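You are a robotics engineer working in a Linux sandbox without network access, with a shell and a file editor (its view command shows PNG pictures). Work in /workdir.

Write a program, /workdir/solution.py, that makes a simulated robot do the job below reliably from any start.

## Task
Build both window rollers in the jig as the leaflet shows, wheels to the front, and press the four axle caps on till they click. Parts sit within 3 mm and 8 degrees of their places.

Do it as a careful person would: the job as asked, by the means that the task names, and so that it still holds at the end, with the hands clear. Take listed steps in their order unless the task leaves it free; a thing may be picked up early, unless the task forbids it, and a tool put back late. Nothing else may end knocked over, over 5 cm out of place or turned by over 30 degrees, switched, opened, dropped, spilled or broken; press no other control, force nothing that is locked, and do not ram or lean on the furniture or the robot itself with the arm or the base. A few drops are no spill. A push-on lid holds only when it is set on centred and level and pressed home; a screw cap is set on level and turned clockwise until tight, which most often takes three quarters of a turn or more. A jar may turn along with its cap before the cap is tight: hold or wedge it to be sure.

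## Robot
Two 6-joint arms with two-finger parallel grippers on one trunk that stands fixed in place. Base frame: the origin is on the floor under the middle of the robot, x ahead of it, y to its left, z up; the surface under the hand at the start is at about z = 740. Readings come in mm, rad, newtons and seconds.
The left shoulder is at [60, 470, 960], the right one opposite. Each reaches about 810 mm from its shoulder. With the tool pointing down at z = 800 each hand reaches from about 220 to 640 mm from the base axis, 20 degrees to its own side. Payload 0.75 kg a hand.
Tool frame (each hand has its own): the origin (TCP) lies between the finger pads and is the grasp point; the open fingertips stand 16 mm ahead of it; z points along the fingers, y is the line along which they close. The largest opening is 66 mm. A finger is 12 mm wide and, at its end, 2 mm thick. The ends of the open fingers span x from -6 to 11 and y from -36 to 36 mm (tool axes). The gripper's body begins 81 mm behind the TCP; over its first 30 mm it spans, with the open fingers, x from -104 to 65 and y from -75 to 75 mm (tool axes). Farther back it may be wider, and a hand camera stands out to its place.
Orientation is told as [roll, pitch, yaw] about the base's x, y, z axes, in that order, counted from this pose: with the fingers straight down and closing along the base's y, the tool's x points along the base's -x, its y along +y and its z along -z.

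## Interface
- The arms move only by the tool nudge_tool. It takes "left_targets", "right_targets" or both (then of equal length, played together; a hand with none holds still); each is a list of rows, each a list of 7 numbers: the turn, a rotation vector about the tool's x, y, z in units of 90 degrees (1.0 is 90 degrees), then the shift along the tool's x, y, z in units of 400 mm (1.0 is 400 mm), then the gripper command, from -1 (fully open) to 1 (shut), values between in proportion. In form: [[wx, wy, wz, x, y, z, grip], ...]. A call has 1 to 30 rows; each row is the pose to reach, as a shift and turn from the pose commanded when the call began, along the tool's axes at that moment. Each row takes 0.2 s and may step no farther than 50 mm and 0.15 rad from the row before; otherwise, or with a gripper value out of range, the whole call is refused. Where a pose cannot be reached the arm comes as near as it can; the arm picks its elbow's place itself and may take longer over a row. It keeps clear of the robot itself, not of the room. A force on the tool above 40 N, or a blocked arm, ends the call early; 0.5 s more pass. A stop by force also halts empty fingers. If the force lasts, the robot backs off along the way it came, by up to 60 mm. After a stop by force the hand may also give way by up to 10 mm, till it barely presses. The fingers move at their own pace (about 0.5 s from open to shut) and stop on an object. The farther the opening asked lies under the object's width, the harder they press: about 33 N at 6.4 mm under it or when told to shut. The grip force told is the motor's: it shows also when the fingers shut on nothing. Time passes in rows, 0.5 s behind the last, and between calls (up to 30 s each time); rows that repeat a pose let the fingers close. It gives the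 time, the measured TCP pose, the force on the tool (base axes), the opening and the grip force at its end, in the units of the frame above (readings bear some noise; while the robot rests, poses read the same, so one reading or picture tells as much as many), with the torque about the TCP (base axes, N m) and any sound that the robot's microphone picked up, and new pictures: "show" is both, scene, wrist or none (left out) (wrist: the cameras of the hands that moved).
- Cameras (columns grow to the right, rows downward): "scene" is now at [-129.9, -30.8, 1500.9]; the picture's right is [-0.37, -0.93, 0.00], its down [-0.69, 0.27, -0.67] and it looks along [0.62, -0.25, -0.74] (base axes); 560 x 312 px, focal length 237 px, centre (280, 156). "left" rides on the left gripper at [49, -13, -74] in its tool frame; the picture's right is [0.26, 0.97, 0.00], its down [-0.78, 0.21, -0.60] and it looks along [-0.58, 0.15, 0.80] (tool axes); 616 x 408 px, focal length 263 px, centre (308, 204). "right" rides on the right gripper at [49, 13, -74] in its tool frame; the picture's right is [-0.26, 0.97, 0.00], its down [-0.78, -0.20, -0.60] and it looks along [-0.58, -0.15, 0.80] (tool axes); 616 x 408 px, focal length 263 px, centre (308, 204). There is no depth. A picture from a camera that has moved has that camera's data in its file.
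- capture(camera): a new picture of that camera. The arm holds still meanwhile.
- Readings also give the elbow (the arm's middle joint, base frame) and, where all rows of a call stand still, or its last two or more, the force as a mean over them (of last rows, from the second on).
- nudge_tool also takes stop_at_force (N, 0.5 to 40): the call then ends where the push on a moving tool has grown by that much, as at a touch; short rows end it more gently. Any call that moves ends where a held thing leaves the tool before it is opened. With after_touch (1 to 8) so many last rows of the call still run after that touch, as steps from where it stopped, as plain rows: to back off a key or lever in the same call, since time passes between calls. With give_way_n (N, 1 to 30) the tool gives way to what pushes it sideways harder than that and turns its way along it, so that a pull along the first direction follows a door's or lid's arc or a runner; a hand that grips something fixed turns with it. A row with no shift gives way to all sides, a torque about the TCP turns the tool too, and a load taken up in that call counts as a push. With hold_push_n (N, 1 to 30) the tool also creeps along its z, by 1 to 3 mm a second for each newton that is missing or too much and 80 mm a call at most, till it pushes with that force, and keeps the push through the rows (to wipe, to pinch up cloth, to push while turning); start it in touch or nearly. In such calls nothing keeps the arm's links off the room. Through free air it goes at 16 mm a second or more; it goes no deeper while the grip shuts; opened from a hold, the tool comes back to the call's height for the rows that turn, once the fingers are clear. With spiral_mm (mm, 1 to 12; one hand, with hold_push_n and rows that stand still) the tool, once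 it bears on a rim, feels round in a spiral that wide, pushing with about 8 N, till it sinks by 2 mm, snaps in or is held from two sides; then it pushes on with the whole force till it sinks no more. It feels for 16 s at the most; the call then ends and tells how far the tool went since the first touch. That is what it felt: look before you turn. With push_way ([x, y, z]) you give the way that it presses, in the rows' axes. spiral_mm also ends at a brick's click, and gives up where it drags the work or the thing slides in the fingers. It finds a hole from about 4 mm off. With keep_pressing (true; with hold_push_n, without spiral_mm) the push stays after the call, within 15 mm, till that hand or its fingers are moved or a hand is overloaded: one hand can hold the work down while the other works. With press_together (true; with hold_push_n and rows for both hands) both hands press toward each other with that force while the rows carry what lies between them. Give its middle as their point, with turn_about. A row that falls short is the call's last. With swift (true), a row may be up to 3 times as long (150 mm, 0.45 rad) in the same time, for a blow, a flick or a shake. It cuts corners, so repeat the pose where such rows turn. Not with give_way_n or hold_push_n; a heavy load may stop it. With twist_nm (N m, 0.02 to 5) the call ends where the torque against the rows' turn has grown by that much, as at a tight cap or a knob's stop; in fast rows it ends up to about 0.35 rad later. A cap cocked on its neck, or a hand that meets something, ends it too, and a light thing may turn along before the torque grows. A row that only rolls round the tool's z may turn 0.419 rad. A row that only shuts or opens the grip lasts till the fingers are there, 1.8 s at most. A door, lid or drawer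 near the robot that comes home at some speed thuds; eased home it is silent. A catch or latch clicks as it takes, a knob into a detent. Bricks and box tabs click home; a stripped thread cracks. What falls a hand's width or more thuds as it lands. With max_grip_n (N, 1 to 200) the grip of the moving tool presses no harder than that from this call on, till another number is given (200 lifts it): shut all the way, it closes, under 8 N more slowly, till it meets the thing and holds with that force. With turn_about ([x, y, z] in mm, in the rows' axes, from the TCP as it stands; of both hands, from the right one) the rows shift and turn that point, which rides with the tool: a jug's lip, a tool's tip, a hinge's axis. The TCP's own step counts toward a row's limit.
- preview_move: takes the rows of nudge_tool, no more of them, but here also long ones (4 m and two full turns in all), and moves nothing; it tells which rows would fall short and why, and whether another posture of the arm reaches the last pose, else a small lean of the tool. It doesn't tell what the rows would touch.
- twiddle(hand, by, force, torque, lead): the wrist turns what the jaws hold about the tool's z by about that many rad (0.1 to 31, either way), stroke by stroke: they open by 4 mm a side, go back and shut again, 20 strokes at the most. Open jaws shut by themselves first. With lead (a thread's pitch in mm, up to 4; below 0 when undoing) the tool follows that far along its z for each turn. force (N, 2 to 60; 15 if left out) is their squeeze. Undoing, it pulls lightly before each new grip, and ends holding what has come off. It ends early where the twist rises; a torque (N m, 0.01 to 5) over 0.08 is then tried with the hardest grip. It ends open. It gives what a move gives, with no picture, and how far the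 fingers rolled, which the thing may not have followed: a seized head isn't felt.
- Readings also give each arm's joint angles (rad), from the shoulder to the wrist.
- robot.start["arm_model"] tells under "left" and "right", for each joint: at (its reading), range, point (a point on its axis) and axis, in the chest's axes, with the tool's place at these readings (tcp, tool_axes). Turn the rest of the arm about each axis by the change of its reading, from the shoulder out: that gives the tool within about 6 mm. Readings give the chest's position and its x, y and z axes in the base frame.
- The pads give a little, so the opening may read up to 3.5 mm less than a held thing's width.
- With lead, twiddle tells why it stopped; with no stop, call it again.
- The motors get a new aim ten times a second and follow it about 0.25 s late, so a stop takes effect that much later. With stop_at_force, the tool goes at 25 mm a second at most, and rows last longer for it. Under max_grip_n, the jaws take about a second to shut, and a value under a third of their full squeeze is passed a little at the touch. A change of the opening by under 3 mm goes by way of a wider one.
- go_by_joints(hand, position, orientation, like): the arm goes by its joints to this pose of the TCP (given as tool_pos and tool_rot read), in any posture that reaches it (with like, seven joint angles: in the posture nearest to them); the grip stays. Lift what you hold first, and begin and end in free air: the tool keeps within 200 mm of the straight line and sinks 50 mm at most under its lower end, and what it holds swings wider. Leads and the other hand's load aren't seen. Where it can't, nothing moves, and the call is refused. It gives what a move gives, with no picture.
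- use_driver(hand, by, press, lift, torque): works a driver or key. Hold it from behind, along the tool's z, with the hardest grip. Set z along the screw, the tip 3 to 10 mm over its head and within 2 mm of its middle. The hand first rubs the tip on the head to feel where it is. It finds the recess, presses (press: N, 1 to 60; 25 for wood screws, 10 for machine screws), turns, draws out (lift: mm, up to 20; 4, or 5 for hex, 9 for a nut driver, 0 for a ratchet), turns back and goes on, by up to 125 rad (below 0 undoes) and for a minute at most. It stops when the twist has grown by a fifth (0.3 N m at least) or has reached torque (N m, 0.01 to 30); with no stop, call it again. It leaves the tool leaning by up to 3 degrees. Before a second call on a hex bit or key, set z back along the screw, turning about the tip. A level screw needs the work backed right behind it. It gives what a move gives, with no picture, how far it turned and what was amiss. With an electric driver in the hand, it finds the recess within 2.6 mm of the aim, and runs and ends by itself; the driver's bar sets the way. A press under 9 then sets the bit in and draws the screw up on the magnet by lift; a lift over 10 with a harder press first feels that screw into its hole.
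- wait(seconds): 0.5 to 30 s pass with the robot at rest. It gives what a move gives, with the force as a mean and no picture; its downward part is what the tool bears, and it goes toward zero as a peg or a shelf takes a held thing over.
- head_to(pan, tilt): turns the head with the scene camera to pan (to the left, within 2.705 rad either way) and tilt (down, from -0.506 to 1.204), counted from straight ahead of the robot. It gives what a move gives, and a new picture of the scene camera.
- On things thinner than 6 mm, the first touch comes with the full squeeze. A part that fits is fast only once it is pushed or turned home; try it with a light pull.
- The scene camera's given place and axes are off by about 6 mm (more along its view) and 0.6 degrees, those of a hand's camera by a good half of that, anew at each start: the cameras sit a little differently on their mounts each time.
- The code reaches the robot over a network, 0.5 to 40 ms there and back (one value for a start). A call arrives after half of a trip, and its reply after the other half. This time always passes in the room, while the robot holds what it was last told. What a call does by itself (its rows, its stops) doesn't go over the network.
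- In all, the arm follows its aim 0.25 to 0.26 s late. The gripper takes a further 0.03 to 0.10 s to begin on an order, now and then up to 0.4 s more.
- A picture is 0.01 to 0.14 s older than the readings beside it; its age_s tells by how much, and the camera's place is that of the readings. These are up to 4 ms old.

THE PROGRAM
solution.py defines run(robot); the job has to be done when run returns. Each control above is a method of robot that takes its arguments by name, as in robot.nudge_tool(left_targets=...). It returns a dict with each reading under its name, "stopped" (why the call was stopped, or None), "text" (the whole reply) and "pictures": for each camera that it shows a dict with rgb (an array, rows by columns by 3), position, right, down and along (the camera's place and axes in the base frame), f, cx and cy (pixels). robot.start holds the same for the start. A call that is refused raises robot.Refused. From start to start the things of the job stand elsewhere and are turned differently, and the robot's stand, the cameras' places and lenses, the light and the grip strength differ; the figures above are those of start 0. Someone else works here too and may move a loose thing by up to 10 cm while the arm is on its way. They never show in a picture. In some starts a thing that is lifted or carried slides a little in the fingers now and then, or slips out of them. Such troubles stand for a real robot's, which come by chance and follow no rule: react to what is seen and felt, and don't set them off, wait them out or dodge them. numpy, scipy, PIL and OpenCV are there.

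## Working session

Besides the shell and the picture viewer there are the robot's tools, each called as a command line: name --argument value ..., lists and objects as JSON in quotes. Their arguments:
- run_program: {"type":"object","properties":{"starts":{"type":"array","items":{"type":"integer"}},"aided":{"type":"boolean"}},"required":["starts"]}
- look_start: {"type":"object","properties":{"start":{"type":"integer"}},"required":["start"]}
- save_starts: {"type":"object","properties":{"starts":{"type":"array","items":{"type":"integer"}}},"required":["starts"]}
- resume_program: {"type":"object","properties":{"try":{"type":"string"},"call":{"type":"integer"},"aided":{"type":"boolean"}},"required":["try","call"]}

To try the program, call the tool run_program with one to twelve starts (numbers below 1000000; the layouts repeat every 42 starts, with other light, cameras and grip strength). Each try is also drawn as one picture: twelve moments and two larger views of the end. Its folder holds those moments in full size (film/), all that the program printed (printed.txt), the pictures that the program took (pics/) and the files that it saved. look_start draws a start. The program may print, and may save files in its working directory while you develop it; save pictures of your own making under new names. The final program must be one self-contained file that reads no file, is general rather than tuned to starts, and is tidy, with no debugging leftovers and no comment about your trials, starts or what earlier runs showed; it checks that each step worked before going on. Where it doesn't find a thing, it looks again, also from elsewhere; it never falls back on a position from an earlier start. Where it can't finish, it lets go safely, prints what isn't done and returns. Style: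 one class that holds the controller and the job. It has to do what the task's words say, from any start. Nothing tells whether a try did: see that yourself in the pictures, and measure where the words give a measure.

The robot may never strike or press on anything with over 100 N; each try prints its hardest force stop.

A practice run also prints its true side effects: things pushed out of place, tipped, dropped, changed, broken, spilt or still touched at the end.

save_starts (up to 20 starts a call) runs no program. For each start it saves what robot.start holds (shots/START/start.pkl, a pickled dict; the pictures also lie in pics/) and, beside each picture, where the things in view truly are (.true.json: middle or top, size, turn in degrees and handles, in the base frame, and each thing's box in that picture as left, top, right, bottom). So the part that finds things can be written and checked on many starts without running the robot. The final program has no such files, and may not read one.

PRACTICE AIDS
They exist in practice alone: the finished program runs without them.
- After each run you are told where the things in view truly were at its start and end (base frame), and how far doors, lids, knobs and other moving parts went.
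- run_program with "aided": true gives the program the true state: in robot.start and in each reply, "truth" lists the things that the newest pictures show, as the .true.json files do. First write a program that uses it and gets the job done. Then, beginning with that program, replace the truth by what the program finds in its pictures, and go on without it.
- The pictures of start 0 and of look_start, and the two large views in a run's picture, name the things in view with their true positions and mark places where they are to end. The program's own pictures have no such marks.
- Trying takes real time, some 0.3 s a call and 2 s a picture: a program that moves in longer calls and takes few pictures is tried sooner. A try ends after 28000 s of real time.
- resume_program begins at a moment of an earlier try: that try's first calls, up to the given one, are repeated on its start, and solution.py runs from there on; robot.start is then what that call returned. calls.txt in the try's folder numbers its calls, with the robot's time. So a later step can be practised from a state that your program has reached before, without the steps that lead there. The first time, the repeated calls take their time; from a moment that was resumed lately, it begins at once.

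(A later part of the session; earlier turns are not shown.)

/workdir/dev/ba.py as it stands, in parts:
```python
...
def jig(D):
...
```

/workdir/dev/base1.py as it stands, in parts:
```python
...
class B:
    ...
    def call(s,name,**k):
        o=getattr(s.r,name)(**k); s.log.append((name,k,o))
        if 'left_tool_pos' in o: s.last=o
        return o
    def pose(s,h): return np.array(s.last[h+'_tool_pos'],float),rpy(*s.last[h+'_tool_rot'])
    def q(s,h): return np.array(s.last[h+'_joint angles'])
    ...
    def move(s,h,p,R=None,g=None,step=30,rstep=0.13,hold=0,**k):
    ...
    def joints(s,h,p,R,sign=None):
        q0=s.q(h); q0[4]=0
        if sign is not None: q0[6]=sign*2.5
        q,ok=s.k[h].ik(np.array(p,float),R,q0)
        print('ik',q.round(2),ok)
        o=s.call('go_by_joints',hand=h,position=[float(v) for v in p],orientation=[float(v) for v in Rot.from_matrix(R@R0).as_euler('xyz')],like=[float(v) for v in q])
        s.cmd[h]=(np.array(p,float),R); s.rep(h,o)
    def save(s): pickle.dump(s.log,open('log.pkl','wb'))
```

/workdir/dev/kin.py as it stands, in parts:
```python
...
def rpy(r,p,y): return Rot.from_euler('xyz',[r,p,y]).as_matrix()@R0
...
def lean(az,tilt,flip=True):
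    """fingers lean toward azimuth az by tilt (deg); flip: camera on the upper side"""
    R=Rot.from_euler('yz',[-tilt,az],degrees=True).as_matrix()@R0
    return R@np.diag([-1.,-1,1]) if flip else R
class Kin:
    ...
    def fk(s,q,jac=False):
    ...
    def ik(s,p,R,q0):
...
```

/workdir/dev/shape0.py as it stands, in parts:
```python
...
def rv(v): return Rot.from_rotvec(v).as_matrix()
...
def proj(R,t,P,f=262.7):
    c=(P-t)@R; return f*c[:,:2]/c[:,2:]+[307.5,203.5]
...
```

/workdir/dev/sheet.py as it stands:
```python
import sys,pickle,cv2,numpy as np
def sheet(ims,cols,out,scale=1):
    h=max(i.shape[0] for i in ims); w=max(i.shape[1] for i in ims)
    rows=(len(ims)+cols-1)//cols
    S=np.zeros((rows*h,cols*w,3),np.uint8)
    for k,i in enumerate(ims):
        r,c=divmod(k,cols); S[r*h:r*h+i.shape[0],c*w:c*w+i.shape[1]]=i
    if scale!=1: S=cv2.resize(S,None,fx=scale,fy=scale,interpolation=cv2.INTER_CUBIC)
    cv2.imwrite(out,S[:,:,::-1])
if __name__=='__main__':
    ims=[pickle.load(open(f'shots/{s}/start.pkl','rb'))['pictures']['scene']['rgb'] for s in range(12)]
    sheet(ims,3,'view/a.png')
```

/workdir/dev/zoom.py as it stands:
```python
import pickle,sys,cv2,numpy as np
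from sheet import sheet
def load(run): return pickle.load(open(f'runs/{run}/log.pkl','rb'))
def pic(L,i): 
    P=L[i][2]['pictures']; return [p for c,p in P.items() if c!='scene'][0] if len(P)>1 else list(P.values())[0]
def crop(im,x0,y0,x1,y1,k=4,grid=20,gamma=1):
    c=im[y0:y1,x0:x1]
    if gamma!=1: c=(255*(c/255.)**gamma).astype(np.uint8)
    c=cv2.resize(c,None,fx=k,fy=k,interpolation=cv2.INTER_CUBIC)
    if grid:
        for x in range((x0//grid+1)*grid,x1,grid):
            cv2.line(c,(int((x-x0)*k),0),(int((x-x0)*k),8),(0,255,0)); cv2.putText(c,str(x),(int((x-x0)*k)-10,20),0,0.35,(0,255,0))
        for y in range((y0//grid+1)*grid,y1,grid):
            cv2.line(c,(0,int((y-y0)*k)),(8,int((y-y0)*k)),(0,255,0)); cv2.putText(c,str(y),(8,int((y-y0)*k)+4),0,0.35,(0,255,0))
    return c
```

View /workdir/view/a.png

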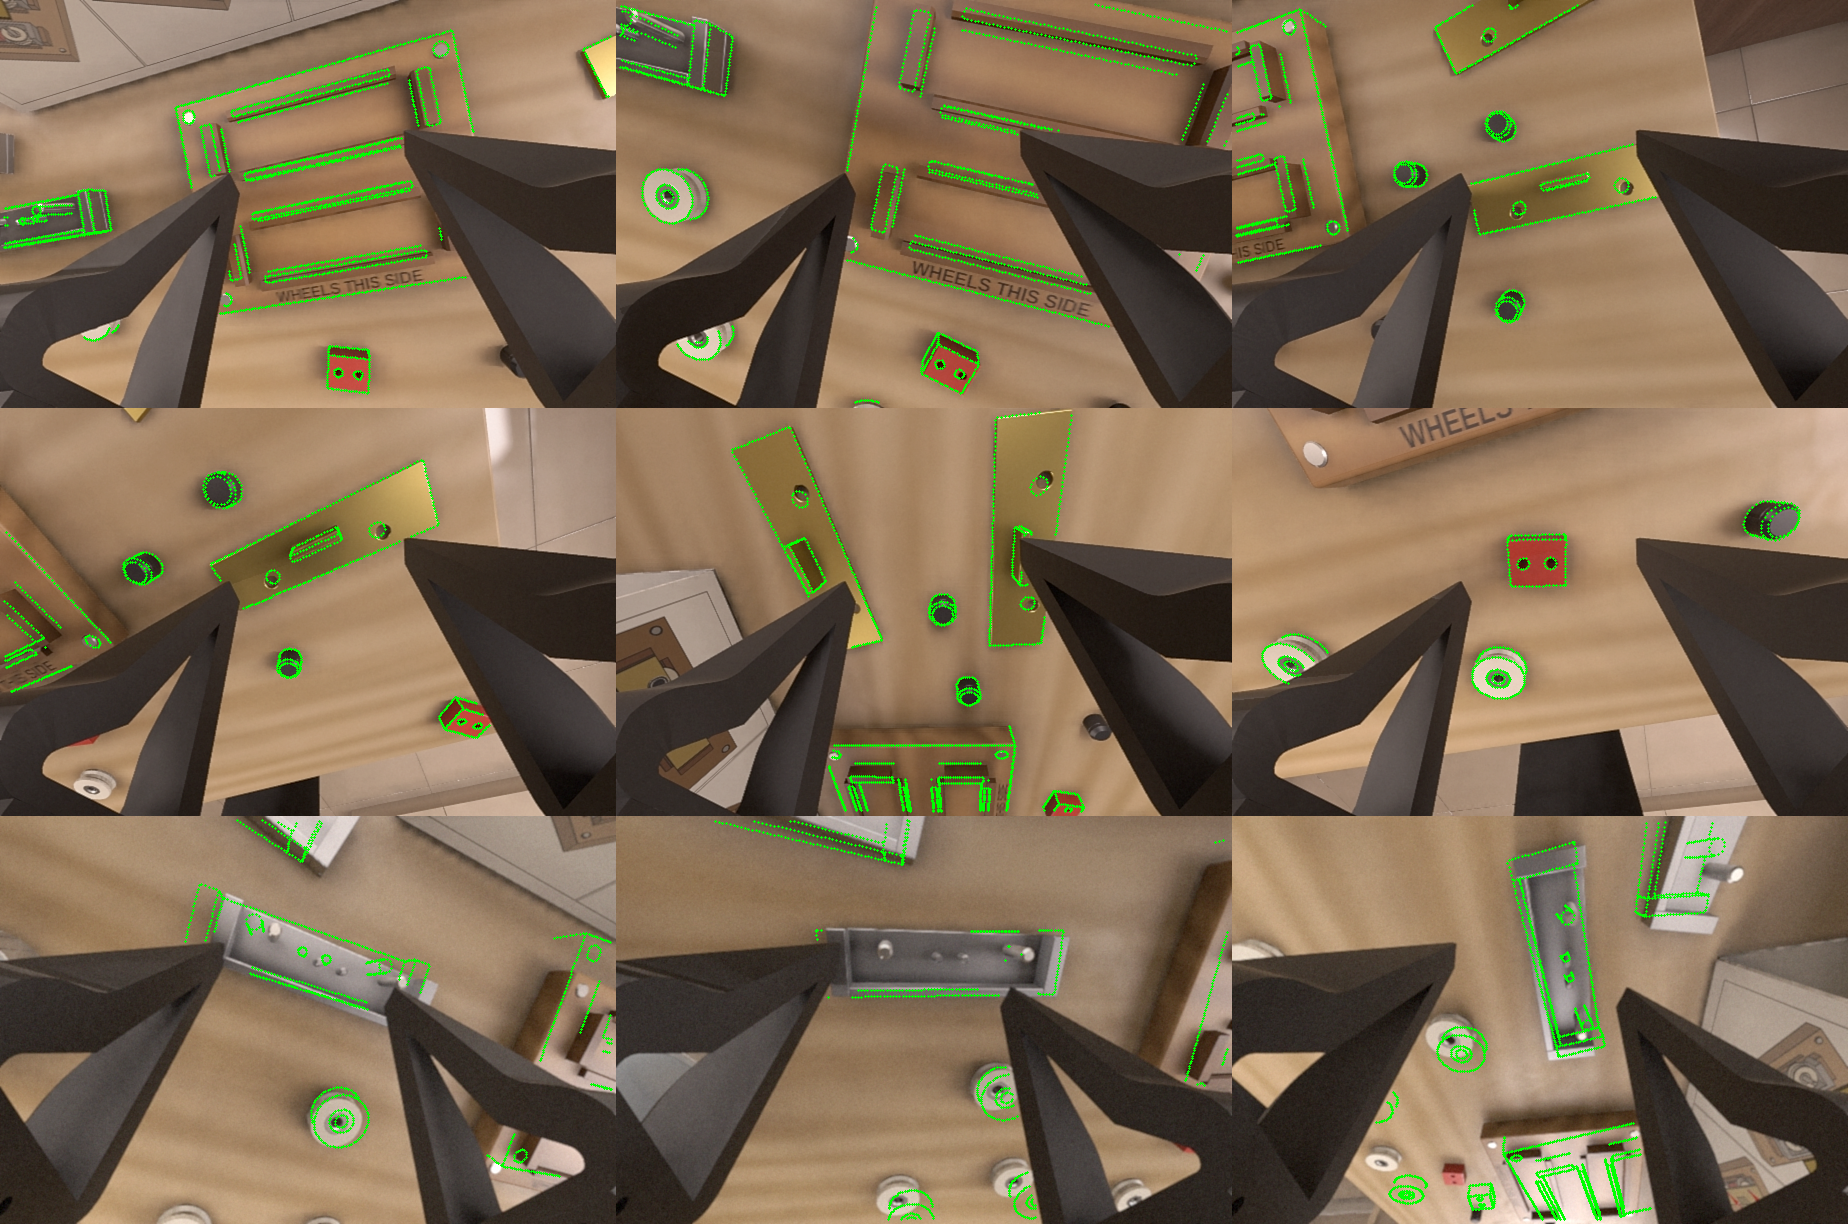

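```bash
cd /workdir; cat > dev/t5.py <<'E'
from ba import *
L=load('006_start6')
sheet([crop(pic(L,7)['rgb'],170,0,430,230,3.5,gamma=.8),crop(pic(L,9)['rgb'],0,20,140,250,3.5,gamma=.8),crop(pic(L,12)['rgb'],40,0,230,130,3.5,gamma=.8),],3,'view/a.png')
a=crop(pic(L,7)['rgb'],170,0,430,230,3.5,gamma=.8); b=crop(pic(L,9)['rgb'],0,20,140,250,3.5,gamma=.8); c=crop(pic(L,12)['rgb'],40,0,180,115,3.5,gamma=.8); d=crop(pic(L,11)['rgb'],220,293,360,408,3.5,gamma=.8)
c=np.vstack([c,d]); H=min(a.shape[0],c.shape[0])
cv2.imwrite('view/a.png',np.hstack([a[:H],b[:H],c[:H]])[...,::-1])
E
python3 dev/t5.py
```

```text
(no output)
```

View /workdir/view/a.png

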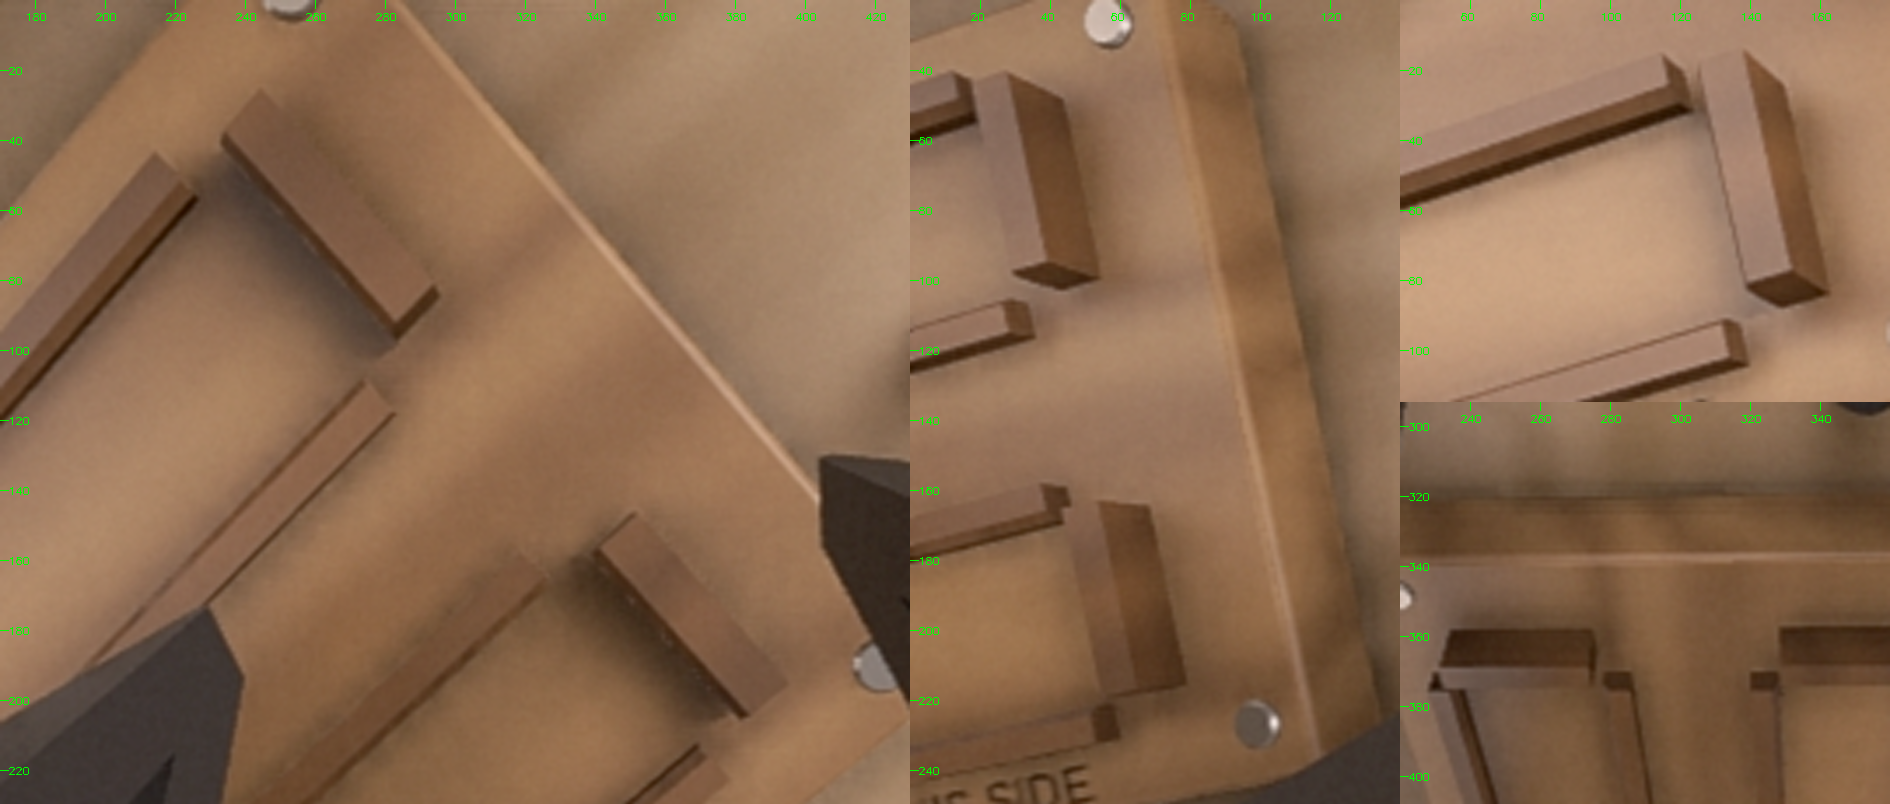

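```bash
cd /workdir; cat > dev/t6.py <<'E'
from ba import *
L=load('006_start6')
O=[]
def add(v,org,k,off,items):
    for e,(x,y) in items: O.append((v,e,np.array([org[0]+(x-off[0])/k,org[1]+(y-off[1])/k])))
def J(x,y,z): return f'jig({x},{y},{z})'
def raw(v,d): add(v,(0,0),1,(0,0),[(N[n],uv) for n,uv in d.items()])
N=dict(sBL=J('sx','sy','sh'),sBR=J('sx','-sy','sh'),sFL=J('-sx','sy','sh'),sFR=J('-sx','-sy','sh'),cBL=J('jx','jy',0),cBR=J('jx','-jy',0),cFL=J('-jx','jy',0),cFR=J('-jx','-jy',0),
 sp='(368,-44,750)',w1='(309,-6,749.5)',w2='(426,128,749.5)',w3='(336,188,749.5)',w4='(344,104,749.5)',c1='(361,-143,752)',c2='(363,-221,752)',c3='(448,-178,752)',c4='(463,-237,752)')
raw(3,dict(sBL=(233,141),sBR=(409,96.5),sFL=(261.5,269),sFR=(438.5,238),cBL=(223.5,132),cBR=(419,84.5),cFL=(255,279.5),sp=(348,320.5),w1=(319.5,390)))
raw(4,dict(sBL=(188.7,118.5),sBR=(440.5,50.7),sFL=(226,299),cBL=(175.7,108.7),cBR=(452.5,33),sp=(348.5,373.5)))
raw(5,dict(sBL=(188.5,122),sBR=(487.5,98.5),sFR=(491.5,341),cBL=(176.5,108),cBR=(504.5,79.5),cFR=(508,359)))
raw(6,dict(sBL=(126,81),sBR=(438.5,115.5),sFR=(386.5,300),cBL=(109,57.5),cBR=(459,97.5),cFR=(393.5,309.5),sp=(256,339.5),c1=(379.5,357),c2=(480,367.5)))
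raw(7,dict(sBL=(58.5,222),sFL=(215,362),sFR=(421,190),cBL=(42,221),cFL=(219,374),sp=(365.5,356.5),c3=(473,85)))
raw(8,dict(sFL=(234,243.5),w2=(51.5,195.5),sp=(335.5,362.5)))
raw(9,dict(sBR=(56.5,26),sFR=(99,227),c3=(171,175),c4=(267,125),c2=(277,309)))
raw(12,dict(sFR=(187.5,95.5),sp=(76.5,245),c3=(274.5,30),c2=(404,184),cFR=(207,106)))
raw(14,dict(sFL=(169.5,102),sFR=(483,15.5),sp=(319,189),w1=(271,312),w2=(17,152),cFL=(162,120)))
add(7,(170,0),3.5,(0,0),[(J('B+ro','-rl','rB'),(157,152)),(J('B+rt','-rl','rB'),(181,183)),(J('B+el','-eo','eh'),(261,90)),(J('B+el','-et','eh'),(226,133)),(J('B-el','-eo','eh'),(432,287)),(J('B-el','-et','eh'),(394,324)),(J('B-el','-eo',0),(439,295)),(J('B-el','-ei',0),(398,339)),
 (J('B-rt','-rl','rF'),(366,382)),(J('B-ro','-rl','rF'),(394,411)),(J('F+ro','-rl','rB'),(520,549)),(J('F+rt','-rl','rB'),(545,578)),(J('F+el','-eo','eh'),(635,512)),(J('F+el','-et','eh'),(599,548)),(J('F-el','-eo','eh'),(787,685)),(J('F-el','-et','eh'),(747,716))])
add(9,(0,20),3.5,(910,0),[(J('B+ro','-rl','rB'),(953,72)),(J('B+rt','-rl','rB'),(958,101)),(J('B+ri','-rl',0),(975,121)),(J('B+el','-eo','eh'),(1005,72)),(J('B+el','-eo',0),(1063,99)),(J('B-el','-et','eh'),(1013,272)),(J('B-el','-eo','eh'),(1047,261)),(J('B-el','-eo',0),(1099,277)),(J('B-el','-ei',0),(1068,289)),
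 (J('B-rt','-rl','rF'),(1003,303)),(J('B-ro','-rl','rF'),(1009,333)),(J('B-ro','-rl',0),(1034,337)),(J('F+ro','-rl','rB'),(1041,484)),(J('F+rt','-rl','rB'),(1046,511)),(J('F+el','-eo','eh'),(1100,501)),(J('F+el','-eo',0),(1150,505)),(J('F-el','-eo','eh'),(1136,693)),(J('F-el','-eo',0),(1186,685)),(J('F-ro','-rl','rF'),(1097,742)),(J('F-ro','-rl',0),(1119,737)),(J('F-ri','-rl',0),(1114,704))])
add(12,(40,0),3.5,(1400,0),[(J('F+ro','-rl','rB'),(1662,54)),(J('F+rt','-rl','rB'),(1669,84)),(J('F+ri','-rl',0),(1691,110)),(J('F+el','-eo','eh'),(1745,51)),(J('F+el','-et','eh'),(1701,66)),(J('F+el','-eo',0),(1786,85)),(J('F-el','-eo','eh'),(1790,269)),(J('F-el','-et','eh'),(1748,284)),(J('F-el','-eo',0),(1828,293)),(J('F-el','-ei',0),(1783,307)),(J('F-rt','-rl','rF'),(1722,322)),(J('F-ro','-rl','rF'),(1728,356)),(J('F-ro','-rl',0),(1748,364))])
add(4,(160,20),3,(0,0),[(J('B+ro','rl','rB'),(197,271)),(J('B+ro','-rl','rB'),(704,139)),(J('B+rt','rl','rB'),(203,292)),(J('B+rt','-rl','rB'),(707,163)),(J('B+ri','rl',0),(207,306)),(J('B+ri','-rl',0),(707,177)),(J('B+el','-eo','eh'),(799,142)),(J('B-el','-eo','eh'),(830,310)),(J('B+el','-et','eh'),(760,152)),(J('B-el','-et','eh'),(795,320)),(J('B+el','-ei',0),(744,168)),(J('B-el','-ei',0),(777,328)),(J('B+el','eo','eh'),(128,316)),(J('B+el','et','eh'),(167,310)),(J('B-el','eo','eh'),(160,463)),(J('B-ro','rl','rF'),(246,482)),
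 (J('F+ro','rl','rB'),(266,607)),(J('F+rt','rl','rB'),(272,628)),(J('F+ro','-rl','rB'),(777,502)),(J('F-ri','rl',0),(305,779)),(J('F-ri','-rl',0),(815,695)),(J('F-ro','rl','rF'),(308,813)),(J('F-ro','-rl','rF'),(822,727)),(J('F+el','et','eh'),(229,644)),(J('F-el','et','eh'),(257,796)),(J('F-el','eo','eh'),(227,800))])
add(8,(220,0),3,(990,0),[(J('B+rt','rl','rB'),(1337,31)),(J('B+ri','rl',0),(1337,57)),(J('B-el','eo','eh'),(1185,250)),(J('B-el','et','eh'),(1240,258)),(J('B-el','eo',0),(1190,262)),(J('B-el','ei',0),(1242,271)),(J('B-rt','rl','rF'),(1283,292)),(J('B-ro','rl','rF'),(1278,325)),(J('F+el','eo','eh'),(1134,517)),(J('F+el','et','eh'),(1174,524)),(J('F-el','eo','eh'),(1095,710)),(J('F-el','et','eh'),(1136,717)),(J('F-ri','rl',0),(1189,721)),(J('F-ro','rl','rF'),(1183,762))])
# left camera, housing
def H(x,y,z): return f'hou({x},{y},{z})'
def H2(x,y,z): return f'hou2({x},{y},{z})'
raw(19,dict(w2=(327,279),w3=(198,377),w4=(317,389),sBL=(535,168)))
raw(20,dict(w2=(336.5,306),sBL=(582,175),sFL=(495.5,352)))
raw(21,dict(w2=(324,270),w3=(208,324),w4=(311,339),w1=(401,379),sBL=(609,182)))
raw(22,dict(w2=(381,274),w3=(282,383),w4=(398,365)))
raw(23,dict(w2=(217,223),w4=(149,344),sp=(221,361),sFL=(260,329),sBL=(402,318)))
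add(22,(200,90),3.5,(0,0),[(H(56,-15,'hh'),(36,78)),(H('hi',-15,'hh'),(101,80)),(H(-56,-15,'hh'),(886,109)),(H('-hi',-15,'hh'),(835,107)),(H('-hi',15,'hh'),(797,316)),(H(-56,15,'hh'),(841,317)),(H(56,15,'hh'),(57,315)),(H('ax','ay','ah'),(240,164)),(H('-ax','ay','ah'),(742,172)),(H('-ax','ay','hf'),(672,151)),(H('px','py','ph'),(428,182)),(H('-px','py','ph'),(520,182)),(H('-hi','hw','hf'),(764,270)),(H('-hi','hw','hh'),(797,290))])
add(21,(190,70),3.5,(945,0),[(H(56,-15,'hh'),(989,41)),(H('hi',-15,'hh'),(1057,67)),(H(-56,-15,'hh'),(1799,356)),(H('-hi',-15,'hh'),(1753,338)),(H('ax','ay','ah'),(1168,215)),(H('-ax','ay','ah'),(1633,385)),(H('-ax','ay','hf'),(1603,315)),(H('ax','ay','hf'),(1193,160)),(H('px','py','ph'),(1355,278)),(H('-px','py','ph'),(1442,306)),(H('hi',-15,'hf'),(1074,49))])
add(23,(260,0),3.5,(0,490),[(H(56,15,'hh'),(72,634)),(H(56,-15,'hh'),(326,592)),(H('hi',-15,'hh'),(329,668)),(H('hi',15,'hh'),(85,712)),(H('hi','hw','hh'),(118,708)),(H('ax','ay','ah'),(280,852)),(H2(-56,15,'hh'),(556,885)),(H2(-56,-15,'hh'),(771,903)),(H2('-hi',-15,'hh'),(793,845)),(H2('-hi',15,'hh'),(575,822)),(H2('-hi','hw','hh'),(607,821)),(H2(-56,15,0),(523,858)),(H2('-ax','ay','ah'),(858,692)),(H2('-ax','ay','hf'),(753,680))])
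add(23,(0,0),1,(0,0),[(H(-56,15,'hh'),(316,243)),(H(-56,-15,'hh'),(362,242)),(H('-ax','ay','ah'),(350,220))])
add(20,(0,0),1,(0,0),[(H(56,-15,'hh'),(225,77.5)),(H(-56,-15,'hh'),(437.5,169)),(H('ax','ay','ah'),(273,118)),(H('-ax','ay','ah'),(400,167)),(H('px','py','ph'),(317,147)),(H('-px','py','ph'),(342,156.5)),(H2(-56,15,'hh'),(323,51))])
add(19,(0,0),1,(0,0),[(H(56,-15,'hh'),(237,90.5)),(H(-56,-15,'hh'),(410,162.5)),(H('ax','ay','ah'),(275,122)),(H('-ax','ay','ah'),(379,161)),(H2(-56,15,'hh'),(316,66)),(H2(-56,-15,'hh'),(347,21))])
add(4,(0,0),1,(0,0),[(H(-56,-15,'hh'),(104,189.5)),(H(-56,15,'hh'),(108,229))][:0])
D=dict(cx=486.3,cy=-54.7,yaw=0,jh=16,jx=67,jy=84,sx=58.5,sy=76,sh=1,B=32,F=-30,ri=15.8,rt=17.3,ro=21,rB=6,rF=4,rl=46,ei=57,et=58.5,eo=65,eh=10,el=15,hh=13,hi=48,hw=12,hf=2,ax=30,ay=-5,ah=26,px=6,py=-2,ph=9,ha=np.radians(90),hb=np.radians(76),hx=501,hy=162,gx=572,gy=231)
K=list(D); V=sorted({o[0] for o in O}); C=[compile(o[1],'','eval') for o in O]
CAM={i:(np.array([pic(L,i)[k] for k in('right','down','along')]).T,pic(L,i)['position']) for i in V}
def res(x):
    d=dict(zip(K,x))
    def pl(cx,cy,a,z0): return lambda X,Y,Z:(cx+np.cos(a)*X-np.sin(a)*Y,cy+np.sin(a)*X+np.cos(a)*Y,z0+Z)
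    d.update(jig=pl(d['cx'],d['cy'],d['yaw'],740+d['jh']),hou=pl(d['hx'],d['hy'],d['ha'],740),hou2=pl(d['gx'],d['gy'],d['hb'],740))
    cam={i:(rv(e[3:])@CAM[i][0],CAM[i][1]+e[:3]) for i,e in zip(V,x[len(K):].reshape(-1,6))}
    r=[proj(*cam[o[0]],np.array([eval(c,{},d)],float))[0]+.5-o[2] for o,c in zip(O,C)]
    return np.r_[np.ravel(r),x[len(K):].reshape(-1,6)[:,:3].ravel()*.03,(d['hx']-501)*2,(d['hy']-162)*2,(d['gx']-572)*2,(d['gy']-231)*2]
s=least_squares(res,np.r_[list(D.values()),np.zeros(6*len(V))],loss='soft_l1',f_scale=.5,x_scale='jac')
print({k:round(float(v),2) for k,v in zip(K,s.x)},np.median(np.abs(s.fun)))
for o,r in zip(O,s.fun[:2*len(O)].reshape(-1,2)):
    if np.abs(r).max()>2: print(o,r.round(1))
c0={}
for i,d in zip(V,s.x[len(K):].reshape(-1,6)):
    h='right' if i<18 else 'left'; tcp=np.array(L[i][2][h+'_tool_pos']); c0[i]=d
    print(i,d[:3].round(1),np.degrees(d[3:]).round(2),'tcp err',(d[:3]+(rv(d[3:])-np.eye(3))@(tcp-CAM[i][1])).round(1))
pickle.dump(c0,open('dev/c0.pkl','wb'))
E
time python3 dev/t6.py
```

```text
{'cx': 485.09, 'cy': -54.31, 'yaw': -0.0, 'jh': 16.54, 'jx': 66.26, 'jy': 83.35, 'sx': 57.91, 'sy': 75.87, 'sh': 0.55, 'B': 33.96, 'F': -33.98, 'ri': 15.58, 'rt': 16.75, 'ro': 21.4, 'rB': 3.63, 'rF': 3.5, 'rl': 49.86, 'ei': 56.87, 'et': 57.71, 'eo': 64.21, 'eh': 7.4, 'el': 14.96, 'hh': 14.9, 'hi': 48.37, 'hw': 10.68, 'hf': 4.28, 'ax': 31.03, 'ay': -6.83, 'ah': 25.93, 'px': 6.44, 'py': -3.08, 'ph': 12.99, 'ha': 1.57, 'hb': 1.33, 'hx': 501.15, 'hy': 162.17, 'gx': 572.72, 'gy': 231.93} 0.27174172824426535
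(6, 'jig(-sx,-sy,sh)', array([386.5, 300. ])) [-0.7 -2.1]
(6, '(361,-143,752)', array([379.5, 357. ])) [2. 3.]
(7, 'jig(-jx,jy,0)', array([219., 374.])) [-1.7  2.5]
(8, '(368,-44,750)', array([335.5, 362.5])) [-1.1  2.1]
(9, '(448,-178,752)', array([171., 175.])) [ 2.3 -0.5]
(12, 'jig(-jx,-jy,0)', array([207., 106.])) [-1.3  2.2]
(9, 'jig(B+ri,-rl,0)', array([18.57142857, 54.57142857])) [ 3.2 -0.8]
(4, 'jig(B+el,et,eh)', array([215.66666667, 123.33333333])) [-2.7 -0.7]
(8, 'jig(B-el,et,eh)', array([303.33333333,  86.        ])) [-3.5  0.4]
(21, '(426,128,749.5)', array([324., 270.])) [-2.3  0.3]
(23, '(344,104,749.5)', array([149., 344.])) [-28.5 -81.8]
(23, '(368,-44,750)', array([221., 361.])) [-0.   2.1]
(23, 'hou(-56,-15,hh)', array([362., 242.])) [ 0.9 -2.6]
(20, 'hou(ax,ay,ah)', array([273., 118.])) [ 0.1 -2.2]
(19, 'hou(ax,ay,ah)', array([275., 122.])) [ 0.3 -2.1]
3 [2.8 6.  0.3] [-0.89  0.02  0.73] tcp err [2.6 4.7 0.1]
4 [2.2 4.  0.6] [-0.49 -0.29  0.51] tcp err [2.5 3.2 0.5]
5 [2.1 3.8 0.4] [-0.25 -0.1   0.52] tcp err [2.1 3.4 0.4]
6 [-0.3  8.2 -0.2] [-1.57  0.01  0.82] tcp err [-0.3  5.5 -0.1]
7 [3.5 2.5 0.3] [-0.31 -0.07  0.36] tcp err [3.5 2.  0.2]
8 [3.6 5.9 0.3] [-1.29  1.25  0.65] tcp err [1.6 3.8 0.5]
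9 [4.1 5.2 3. ] [-0.92 -0.24  0.57] tcp err [4.3 3.8 2.8]
12 [2.7 4.  0. ] [-0.12 -0.76  0.57] tcp err [3.7 3.9 0. ]
14 [2.8 3.8 0.5] [-0.33 -0.3   0.54] tcp err [3.1 3.3 0.4]
19 [-1.7 12.6 -0.4] [-2.83  1.2   6.9 ] tcp err [-1.8  7.6  0.4]
20 [-0.1 13.3 -0.1] [-2.81  1.3   6.86] tcp err [-0.3  8.4  0.7]
21 [ 0.4 10.9  0.6] [-2.06  2.35  6.69] tcp err [-1.2  3.3  2.8]
22 [ 1.4 11.9  0.9] [-2.31  2.05  6.98] tcp err [-0.8  5.2  2.2]
23 [-5.9  6.6  1.4] [-1.8   1.48  6.72] tcp err [-2.8  3.2  3. ]
real	0m11.172s
user	0m13.961s
sys	0m0.136s
```

```bash
cd /workdir; cat > dev/lay2.py <<'E'
import json,pickle,collections,numpy as np
ref={'clear filter housing':[(440,304),(388,389),(515,372)],'swan neck spout':[(300,377)]}
C=collections.defaultdict(list); ALL={}
for s in range(42):
    T={}
    for c in ('scene','left','right'):
        for t in json.load(open(f'shots/{s}/pics/000_{c}.true.json'))['things']: T[(t['name'],tuple(t['centre']))]=t
    best=None
    for dx in range(-50,151,50):
        for dy in range(-100,151,50):
            n=sum(any(np.hypot(c[0]-dx-r[0],c[1]-dy-r[1])<4 for r in ref.get(nm,[])) for nm,c in T)
            if n and (best is None or n>best[0]): best=(n,dx,dy)
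    key=None if best is None else (485+best[1],-54+best[2]); C[key].append(s); ALL[s]=(key,list(T.values()))
for k,v in C.items(): print(k,v)
pickle.dump(ALL,open('dev/all.pkl','wb'))
for n in ('roller housing','nylon wheel','red spacer','gold cover plate','black axle cap'):
    P=np.array([t['centre'][:2] for s in ALL for t in ALL[s][1] if t['name']==n]); d=np.minimum(np.hypot(P[:,0]-60,P[:,1]-470),np.hypot(P[:,0]-60,P[:,1]+470))
    print(n,len(P),P.min(0),P.max(0),'nearest shoulder',np.percentile(d,[0,50,90,100]).round(), 'tilts',{t['tilt'] for s in ALL for t in ALL[s][1] if t['name']==n})
E
python3 dev/lay2.py
```

```text
(585, -54) [0, 27, 28, 37]
(485, 46) [1, 3, 10, 23, 24, 30, 36, 40]
(585, -4) [2, 16, 32]
(485, -54) [4, 6, 8, 17, 31]
(535, -4) [5, 20, 21]
(535, -54) [7, 18, 25, 29]
(535, -104) [9, 26]
(485, -4) [11, 19, 22]
(585, 46) [12]
(585, -104) [13]
(485, -104) [14, 38]
(535, 46) [15, 35, 39, 41]
(535, 96) [33, 34]
roller housing 84 [ 319. -158.] [683. 439.] nearest shoulder [306. 537. 616. 673.] tilts {0}
nylon wheel 166 [273. -65.] [598. 391.] nearest shoulder [301. 450. 543. 641.] tilts {0}
red spacer 83 [ 261. -317.] [673. 387.] nearest shoulder [260. 481. 572. 634.] tilts {0}
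gold cover plate 84 [ 268. -353.] [637. 123.] nearest shoulder [298. 527. 596. 662.] tilts {0}
black axle cap 162 [ 269. -373.] [566.  72.] nearest shoulder [302. 456. 529. 598.] tilts {0}
```

```bash
cd /workdir; cat dev/kin.py dev/base1.py > solution.py; cat >> solution.py <<'E'
def run(robot):
  b=B(robot)
  def rep(h,o):
    p,R=b.cmd[h]; q=b.q(h); qc,ok=b.k[h].ik(p,R,q); pm,Rm=b.pose(h); pf,Rf=b.k[h].fk(q)
    print(len(b.log)-1,o['clock'],'cmd',p.round(1),'pos',pm,'dq mrad',((q-qc)*1000)[[0,1,3,4,5,6]].round(0),'F',o[h+'_contact_force'],'fk',(pf-pm).round(1),o['stopped'] or '')
  b.rep=rep
  try:
    b.move('left',[330,330,1050],rpy(0,0,0))
    h='right'
    P=np.array([590,-60,840.]); R=lean(28,36)
    b.joints(h,P,R,-1)
    for i in range(3): rep(h,b.call('wait',seconds=1+3*i))
    for ax,st in ((2,3),(0,2),(1,2)):
        for k in [1,2,3,4,5,4,3,2,1,0,-1,-2,-3,-4,-5,-4,-3,-2,-1,0]:
            b.move(h,P+np.eye(3)[ax]*k*st*(1.5 if ax==2 else 1),R)
    b.move(h,P+[0,0,-30],R); rep(h,b.call('wait',seconds=1));rep(h,b.call('wait',seconds=5))
    b.move(h,P,R,step=2); rep(h,b.call('wait',seconds=1));rep(h,b.call('wait',seconds=5))
    b.move(h,[420,-200,900],lean(28,10))
    for g in (-1,-.5,0,.5,.8,1,-1):
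        b.g['left']=b.g['right']=g
        o=b.call('nudge_tool',left_targets=[[0,0,0,0,0,0,g]]*3,right_targets=[[0,0,0,0,0,0,g]]*3,show='wrist')
        print(g,o['left_grip_width'],o['right_grip_width'],o['clock'],list(o['pictures']))
  finally: b.save()
E
```

```text
(no output)
```

run_program --starts '[0]'

```text
start 0: the program ran to its end; ended at 92 s after 79 calls; force stops 0; side effects: none; picture: runs/007_start0/film.png
truly, at the start (base frame, mm): roller housing middle [560.0, 159.0, 753.0], turned -117.0 degrees; red spacer middle [480.0, 243.0, 745.0], turned -6.0 degrees; gold cover plate middle [599.0, -188.0, 749.0], turned 179.0 degrees; nylon wheel middle [475.0, 175.0, 745.0], turned 117.0 degrees; nylon wheel middle [462.0, 102.0, 745.0], turned 110.0 degrees; roller housing middle [416.0, -158.0, 753.0], turned -168.0 degrees; red spacer middle [457.0, -83.0, 745.0], turned 147.0 degrees; gold cover plate middle [537.0, -284.0, 749.0], turned 76.0 degrees; nylon wheel middle [398.0, 170.0, 745.0], turned 69.0 degrees; nylon wheel middle [402.0, -26.0, 745.0], turned 38.0 degrees; black axle cap middle [451.0, -223.0, 746.0], turned 100.0 degrees; black axle cap middle [453.0, -262.0, 746.0], turned 66.0 degrees; black axle cap middle [482.0, -217.0, 746.0], turned 78.0 degrees; black axle cap middle [398.0, -213.0, 746.0], turned -55.0 degrees; clear filter housing middle [540.0, 304.0, 802.0], turned 90.0 degrees; swan neck spout middle [400.0, 377.0, 810.0], turned -90.0 degrees
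truly, at the end (base frame, mm): roller housing middle [560.0, 159.0, 753.0], turned -117.0 degrees; red spacer middle [480.0, 243.0, 745.0], turned -6.0 degrees; gold cover plate middle [599.0, -188.0, 749.0], turned 179.0 degrees; nylon wheel middle [475.0, 175.0, 745.0], turned 117.0 degrees; nylon wheel middle [462.0, 102.0, 745.0], turned 110.0 degrees; roller housing middle [416.0, -158.0, 753.0], turned -168.0 degrees; red spacer middle [457.0, -83.0, 745.0], turned 147.0 degrees; gold cover plate middle [537.0, -284.0, 749.0], turned 76.0 degrees; nylon wheel middle [398.0, 170.0, 745.0], turned 69.0 degrees; nylon wheel middle [402.0, -26.0, 745.0], turned 38.0 degrees; black axle cap middle [451.0, -223.0, 746.0], turned 100.0 degrees; black axle cap middle [453.0, -262.0, 746.0], turned 66.0 degrees; black axle cap middle [482.0, -217.0, 746.0], turned 78.0 degrees; black axle cap middle [398.0, -213.0, 746.0], turned -55.0 degrees; swan neck spout middle [400.0, 377.0, 810.0], turned -90.0 degrees; clear filter housing middle [488.0, 389.0, 802.0], turned 90.0 degrees
] dq mrad [ 2. 37. -0. -2.  6.  2.] F [6.3, 5.9, -2.0] fk [ 0.5 -0.7  1. ] 
56 55.9 cmd [590. -62. 840.] pos [583.9 -65.5 811.4] dq mrad [ 2. 39.  5. -3.  3.  4.] F [7.3, 6.9, -2.8] fk [ 0.2 -0.5  0.1] 
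57 56.6 cmd [590. -64. 840.] pos [584.  -67.4 811.5] dq mrad [ 2. 40.  5. -2.  4.  5.] F [8.4, 6.5, -3.6] fk [-0.3 -0.2 -0.1] 
58 57.4 cmd [590. -66. 840.] pos [583.8 -69.2 812. ] dq mrad [ 3. 40.  4. -3.  5.  5.] F [7.8, 6.8, -2.5] fk [-0.3 -0.  -0.4] 
59 58.1 cmd [590. -68. 840.] pos [583.6 -70.8 811.1] dq mrad [ 3. 41.  3. -5.  3.  6.] F [6.9, 7.7, -3.2] fk [ 0.1 -0.5  0.1] 
60 58.8 cmd [590. -70. 840.] pos [584.1 -73.1 811.8] dq mrad [ 2. 39.  4. -2.  4.  4.] F [6.8, 6.1, -3.0] fk [-0.1 -0.6  0.2] 
61 59.6 cmd [590. -68. 840.] pos [584.3 -73.4 812. ] dq mrad [-1. 34. 14. -1. -2.  1.] F [1.4, 0.6, -2.3] fk [-0.3 -0.3 -0. ] 
62 60.3 cmd [590. -66. 840.] pos [584.6 -73.  813.1] dq mrad [-4. 29. 21.  1. -3. -2.] F [-2.2, -1.8, -1.3] fk [-0.2 -0.5 -0. ] 
63 61.0 cmd [590. -64. 840.] pos [584.8 -70.5 816.6] dq mrad [-3. 24. 21.  2. -4. -0.] F [-3.0, -2.6, -1.6] fk [-0.4  0.2 -0.2] 
64 61.8 cmd [590. -62. 840.] pos [584.7 -68.1 819.1] dq mrad [-2. 16. 24.  1. -4. -2.] F [-3.8, -4.0, 0.2] fk [-0.1 -0.   0.9] 
65 62.5 cmd [590. -60. 840.] pos [585.2 -65.4 822.9] dq mrad [-1. 11. 24.  2. -5. -1.] F [-4.5, -4.4, 0.3] fk [-0.4  0.6  0.8] 
66 63.2 cmd [590. -60. 810.] pos [587.7 -63.8 804.3] dq mrad [-3. -0. 12.  5.  7. -5.] F [-0.2, -0.2, 1.1] fk [-0.1 -0.5  0.2] 
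67 64.7 cmd [590. -60. 810.] pos [587.5 -64.  802.5] dq mrad [-3.  3. 12.  3.  5. -5.] F [-1.8, -1.6, 1.9] fk [ 0.1 -0.5  0.3] 
68 70.3 cmd [590. -60. 810.] pos [587.5 -63.7 801.4] dq mrad [-3.  5. 12.  3.  5. -3.] F [-1.7, -1.8, 1.6] fk [-0.1 -1.   0. ] 
69 73.8 cmd [590. -60. 840.] pos [582.8 -66.8 805.8] dq mrad [ 1. 41. 19. -3. -3.  6.] F [1.3, 0.5, -2.9] fk [-0.9  0.5 -0.1] 
70 75.3 cmd [590. -60. 840.] pos [583.  -66.5 806.7] dq mrad [ 1. 39. 17. -3. -1.  6.] F [0.1, 0.7, -2.9] fk [-0.7  0.5  0.9] 
71 80.8 cmd [590. -60. 840.] pos [583.6 -65.8 809.9] dq mrad [ 1. 36. 16. -3. -1.  6.] F [2.6, 2.7, -2.0] fk [-0.7  0.3  0.1] 
72 83.0 cmd [ 420. -200.  900.] pos [ 418.1 -201.4  888.5] dq mrad [-2. 21.  8.  5. -6. -6.] F [3.4, 4.1, -0.9] fk [-0.2 -0.5 -0.2] 
-1 66.0 66.0 84.1 ['right', 'left']
-0.5 49.9 49.9 85.4 ['right', 'left']
0 32.9 32.9 86.8 ['right', 'left']
0.5 17.0 17.0 88.1 ['right', 'left']
0.8 6.0 6.0 89.5 ['right', 'left']
1 0.0 0.0 90.8 ['right', 'left']
-1 66.0 65.8 92.4 ['right', 'left']
```

```bash
cd /workdir; sed -n 3,57p runs/007_start0/printed.txt | sed 's/cmd //; s/fk.*//; s/dq mrad//' | cut -c1-120
```

```text
2 5.2 [590. -60. 840.] pos [586.2 -64.8 828.1]  [-1.  8. 16.  4.  6.  2.] F [-5.5, -5.0, 1.5] 
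3 6.7 [590. -60. 840.] pos [586.2 -64.4 827.8]  [-1.  8. 14.  2.  6.  2.] F [-6.0, -4.2, 1.0] 
4 11.2 [590. -60. 840.] pos [586.5 -64.  827.9]  [-1. 10. 12.  2.  6.  2.] F [-4.0, -3.8, 1.2] 
5 18.7 [590. -60. 840.] pos [586.9 -63.3 827.9]  [-1. 11.  9.  0.  4.  2.] F [-3.2, -1.5, 1.9] 
6 19.5 [590.  -60.  844.5] pos [586.6 -63.5 827.7]  [-1. 18. 12. -0. -3.  3.] F [-0.6, -1.4, -0.8] 
7 20.2 [590. -60. 849.] pos [585.9 -64.2 827.1]  [-1. 24. 15. -3. -5.  4.] F [1.5, 1.5, -1.9] 
8 20.9 [590.  -60.  853.5] pos [584.5 -65.5 826.6]  [-1. 30. 19. -2. -1.  2.] F [0.3, -0.9, -1.7] 
9 21.6 [590. -60. 858.] pos [584.4 -65.7 827.8]  [-1. 35. 16. -3. -1.  3.] F [-1.6, -0.8, -2.3] 
10 22.4 [590.  -60.  862.5] pos [583.8 -66.1 827.7]  [-1. 41. 20. -3. -4.  6.] F [-0.2, -0.6, -3.3] 
11 23.1 [590. -60. 858.] pos [584.3 -65.7 828.8]  [-1. 35. 13. -1.  4.  3.] F [2.0, 1.2, -1.8] 
12 23.8 [590.  -60.  853.5] pos [585.5 -64.3 830.1]  [-1. 29. 10. -0.  6.  0.] F [3.5, 1.9, -1.2] 
13 24.6 [590. -60. 849.] pos [586.7 -63.2 831.1]  [-1. 23.  6.  2.  4. -3.] F [4.8, 3.9, -0.1] 
14 25.3 [590.  -60.  844.5] pos [587.4 -62.5 831.6]  [-1. 17.  3.  3.  6. -4.] F [2.6, 2.4, 0.3] 
15 26.0 [590. -60. 840.] pos [588.2 -61.9 831.7]  [-1. 10.  3.  4.  6. -3.] F [2.4, 2.1, 1.6] 
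16 26.8 [590.  -60.  835.5] pos [588.1 -61.9 830. ]  [-1.  3.  6.  3.  5. -2.] F [0.9, 0.9, 1.7] 
17 27.5 [590. -60. 831.] pos [588.2 -62.3 824.3]  [-1.  6.  4.  3.  9. -2.] F [0.9, -0.1, 2.9] 
18 28.2 [590.  -60.  826.5] pos [588.  -62.1 820.1]  [-1.  6.  3.  4.  9. -3.] F [0.6, -0.5, 2.2] 
19 28.9 [590. -60. 822.] pos [588.3 -62.2 815.1]  [-1.  8.  1.  3.  9. -2.] F [-0.4, -0.2, 1.8] 
20 29.7 [590.  -60.  817.5] pos [587.9 -62.2 811.1]  [-1.  6.  6.  2.  7. -1.] F [1.9, 1.3, 1.9] 
21 30.4 [590. -60. 822.] pos [587.5 -62.6 809.9]  [-1. 13. 10. -0. -4.  5.] F [1.0, 0.6, 0.0] 
22 31.1 [590.  -60.  826.5] pos [586.6 -63.6 809.2]  [-1. 20. 12. -3. -3.  6.] F [1.7, 2.0, -0.8] 
23 31.9 [590. -60. 831.] pos [585.1 -64.9 808.1]  [-1. 27. 14. -3. -1.  5.] F [0.9, -0.4, -2.1] 
24 32.6 [590.  -60.  835.5] pos [583.7 -65.8 807.3]  [ 1. 32. 16. -2. -0.  4.] F [-1.2, -0.8, -2.5] 
25 33.3 [590. -60. 840.] pos [582.8 -66.4 807.2]  [ 1. 39. 17. -3. -1.  7.] F [-0.2, 0.2, -3.4] 
26 34.0 [592. -60. 840.] pos [584.2 -65.2 810.2]  [ 3. 32. 23. -5. -4.  7.] F [-0.5, 0.0, -2.5] 
27 34.8 [594. -60. 840.] pos [587. -63. 817.]  [ 5. 24. 17. -3. -0.  7.] F [-2.6, -2.5, -0.2] 
28 35.5 [596. -60. 840.] pos [588.8 -63.6 818.9]  [ 2. 17. 25. -4. -2.  6.] F [-3.6, -3.1, -1.9] 
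29 36.2 [598. -60. 840.] pos [592.3 -62.6 825.5]  [ 3.  9. 21. -3. -1.  4.] F [-6.0, -5.2, 1.2] 
30 37.0 [600. -60. 840.] pos [594.8 -62.6 828.1]  [ 1.  3. 25. -3. -5.  5.] F [-6.4, -6.3, 1.2] 
31 37.7 [598. -60. 840.] pos [595.  -62.6 828.1]  [-1. 10.  9.  1.  4. -1.] F [-1.9, -1.7, 0.6] 
32 38.4 [596. -60. 840.] pos [594.  -63.6 824.9]  [-1. 19.  4.  1.  5.  1.] F [4.2, 3.6, 0.4] 
33 39.1 [594. -60. 840.] pos [590.3 -63.9 820.1]  [-2. 26.  3.  2.  5. -0.] F [5.4, 4.9, -1.0] 
34 39.9 [592. -60. 840.] pos [588.7 -63.9 817.4]  [-1. 32. -1.  2.  8.  0.] F [5.3, 5.0, -0.3] 
35 40.6 [590. -60. 840.] pos [585.5 -65.6 811.1]  [-3. 39.  5.  2.  2. -3.] F [8.4, 6.8, -3.0] 
36 41.3 [588. -60. 840.] pos [583.  -65.5 811.7]  [-1. 38.  8.  1.  3.  0.] F [7.9, 6.5, -2.8] 
37 42.0 [586. -60. 840.] pos [581.3 -66.  811.9]  [-3. 37.  8.  1.  4. -0.] F [9.3, 5.9, -3.6] 
38 42.8 [584. -60. 840.] pos [578.6 -66.  811.8]  [-1. 36. 11.  1.  2.  1.] F [7.2, 7.2, -2.3] 
39 43.5 [582. -60. 840.] pos [577.5 -65.7 812.6]  [-1. 38.  4.  3.  5. -2.] F [7.0, 7.0, -2.3] 
40 44.2 [580. -60. 840.] pos [576.2 -65.2 812.8]  [-3. 39. -1.  2.  7. -3.] F [7.3, 6.7, -2.4] 
41 45.0 [582. -60. 840.] pos [576.1 -65.2 813. ]  [-0. 33. 13. -0.  2.  4.] F [2.8, 2.6, -1.8] 
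42 45.7 [584. -60. 840.] pos [577.5 -64.2 816. ]  [ 2. 25. 18. -1. -2.  3.] F [-2.6, -2.2, -1.6] 
43 46.4 [586. -60. 840.] pos [578.8 -63.9 818.3]  [ 3. 19. 24. -4. -5.  7.] F [-3.0, -3.7, -1.0] 
44 47.2 [588. -60. 840.] pos [582.2 -63.  823.9]  [ 2. 13. 20. -3. -2.  3.] F [-5.3, -4.6, 0.9] 
45 47.9 [590. -60. 840.] pos [584.3 -63.1 826.5]  [ 2.  6. 26. -3. -6.  4.] F [-4.9, -4.8, 1.2] 
46 48.6 [590. -58. 840.] pos [586.2 -61.9 827.9]  [-1.  6. 21. -1. -3.  2.] F [-5.5, -5.9, 0.1] 
47 49.4 [590. -56. 840.] pos [586.4 -60.4 827.7]  [-2.  6. 21. -0. -3. -1.] F [-7.3, -5.5, 1.1] 
48 50.1 [590. -54. 840.] pos [586.4 -58.5 828. ]  [-2.  5. 22.  1. -2. -0.] F [-6.8, -6.6, 1.0] 
49 50.8 [590. -52. 840.] pos [587.1 -56.2 828.3]  [-2.  9. 16.  3.  0. -2.] F [-6.3, -5.8, 1.3] 
50 51.5 [590. -50. 840.] pos [587.5 -54.6 828.4]  [-3.  8. 16.  4. -1. -3.] F [-6.7, -5.4, 1.2] 
51 52.3 [590. -52. 840.] pos [587.8 -54.3 828.4]  [-0. 15.  2.  2.  7. -0.] F [2.0, 0.3, 1.3] 
52 53.0 [590. -54. 840.] pos [586.9 -54.8 825.6]  [ 3. 20. -2.  1.  8.  2.] F [1.8, 2.5, 0.3] 
53 53.7 [590. -56. 840.] pos [585.1 -57.4 820.2]  [ 3. 26.  2. -0.  7.  6.] F [4.9, 4.9, -0.7] 
54 54.5 [590. -58. 840.] pos [585.2 -60.2 817.1]  [ 3. 32. -0. -1.  6.  5.] F [6.4, 4.7, -2.0] 
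55 55.2 [590. -60. 840.] pos [584.5 -62.4 813.7]  [ 2. 37. -0. -2.  6.  2.] F [6.3, 5.9, -2.0] 
56 55.9 [590. -62. 840.] pos [583.9 -65.5 811.4]  [ 2. 39.  5. -3.  3.  4.] F [7.3, 6.9, -2.8] 
```

```bash
cd /workdir; cat > dev/t7.py <<'E'
from zoom import *
L=load('007_start0')
ims=[crop(L[i][2]['pictures']['right']['rgb'],0,0,616,408,1.5,grid=50,gamma=.5) for i in (73,75,76,78)]
sheet(ims,2,'view/a.png')
E
python3 dev/t7.py
```

```text
(no output)
```

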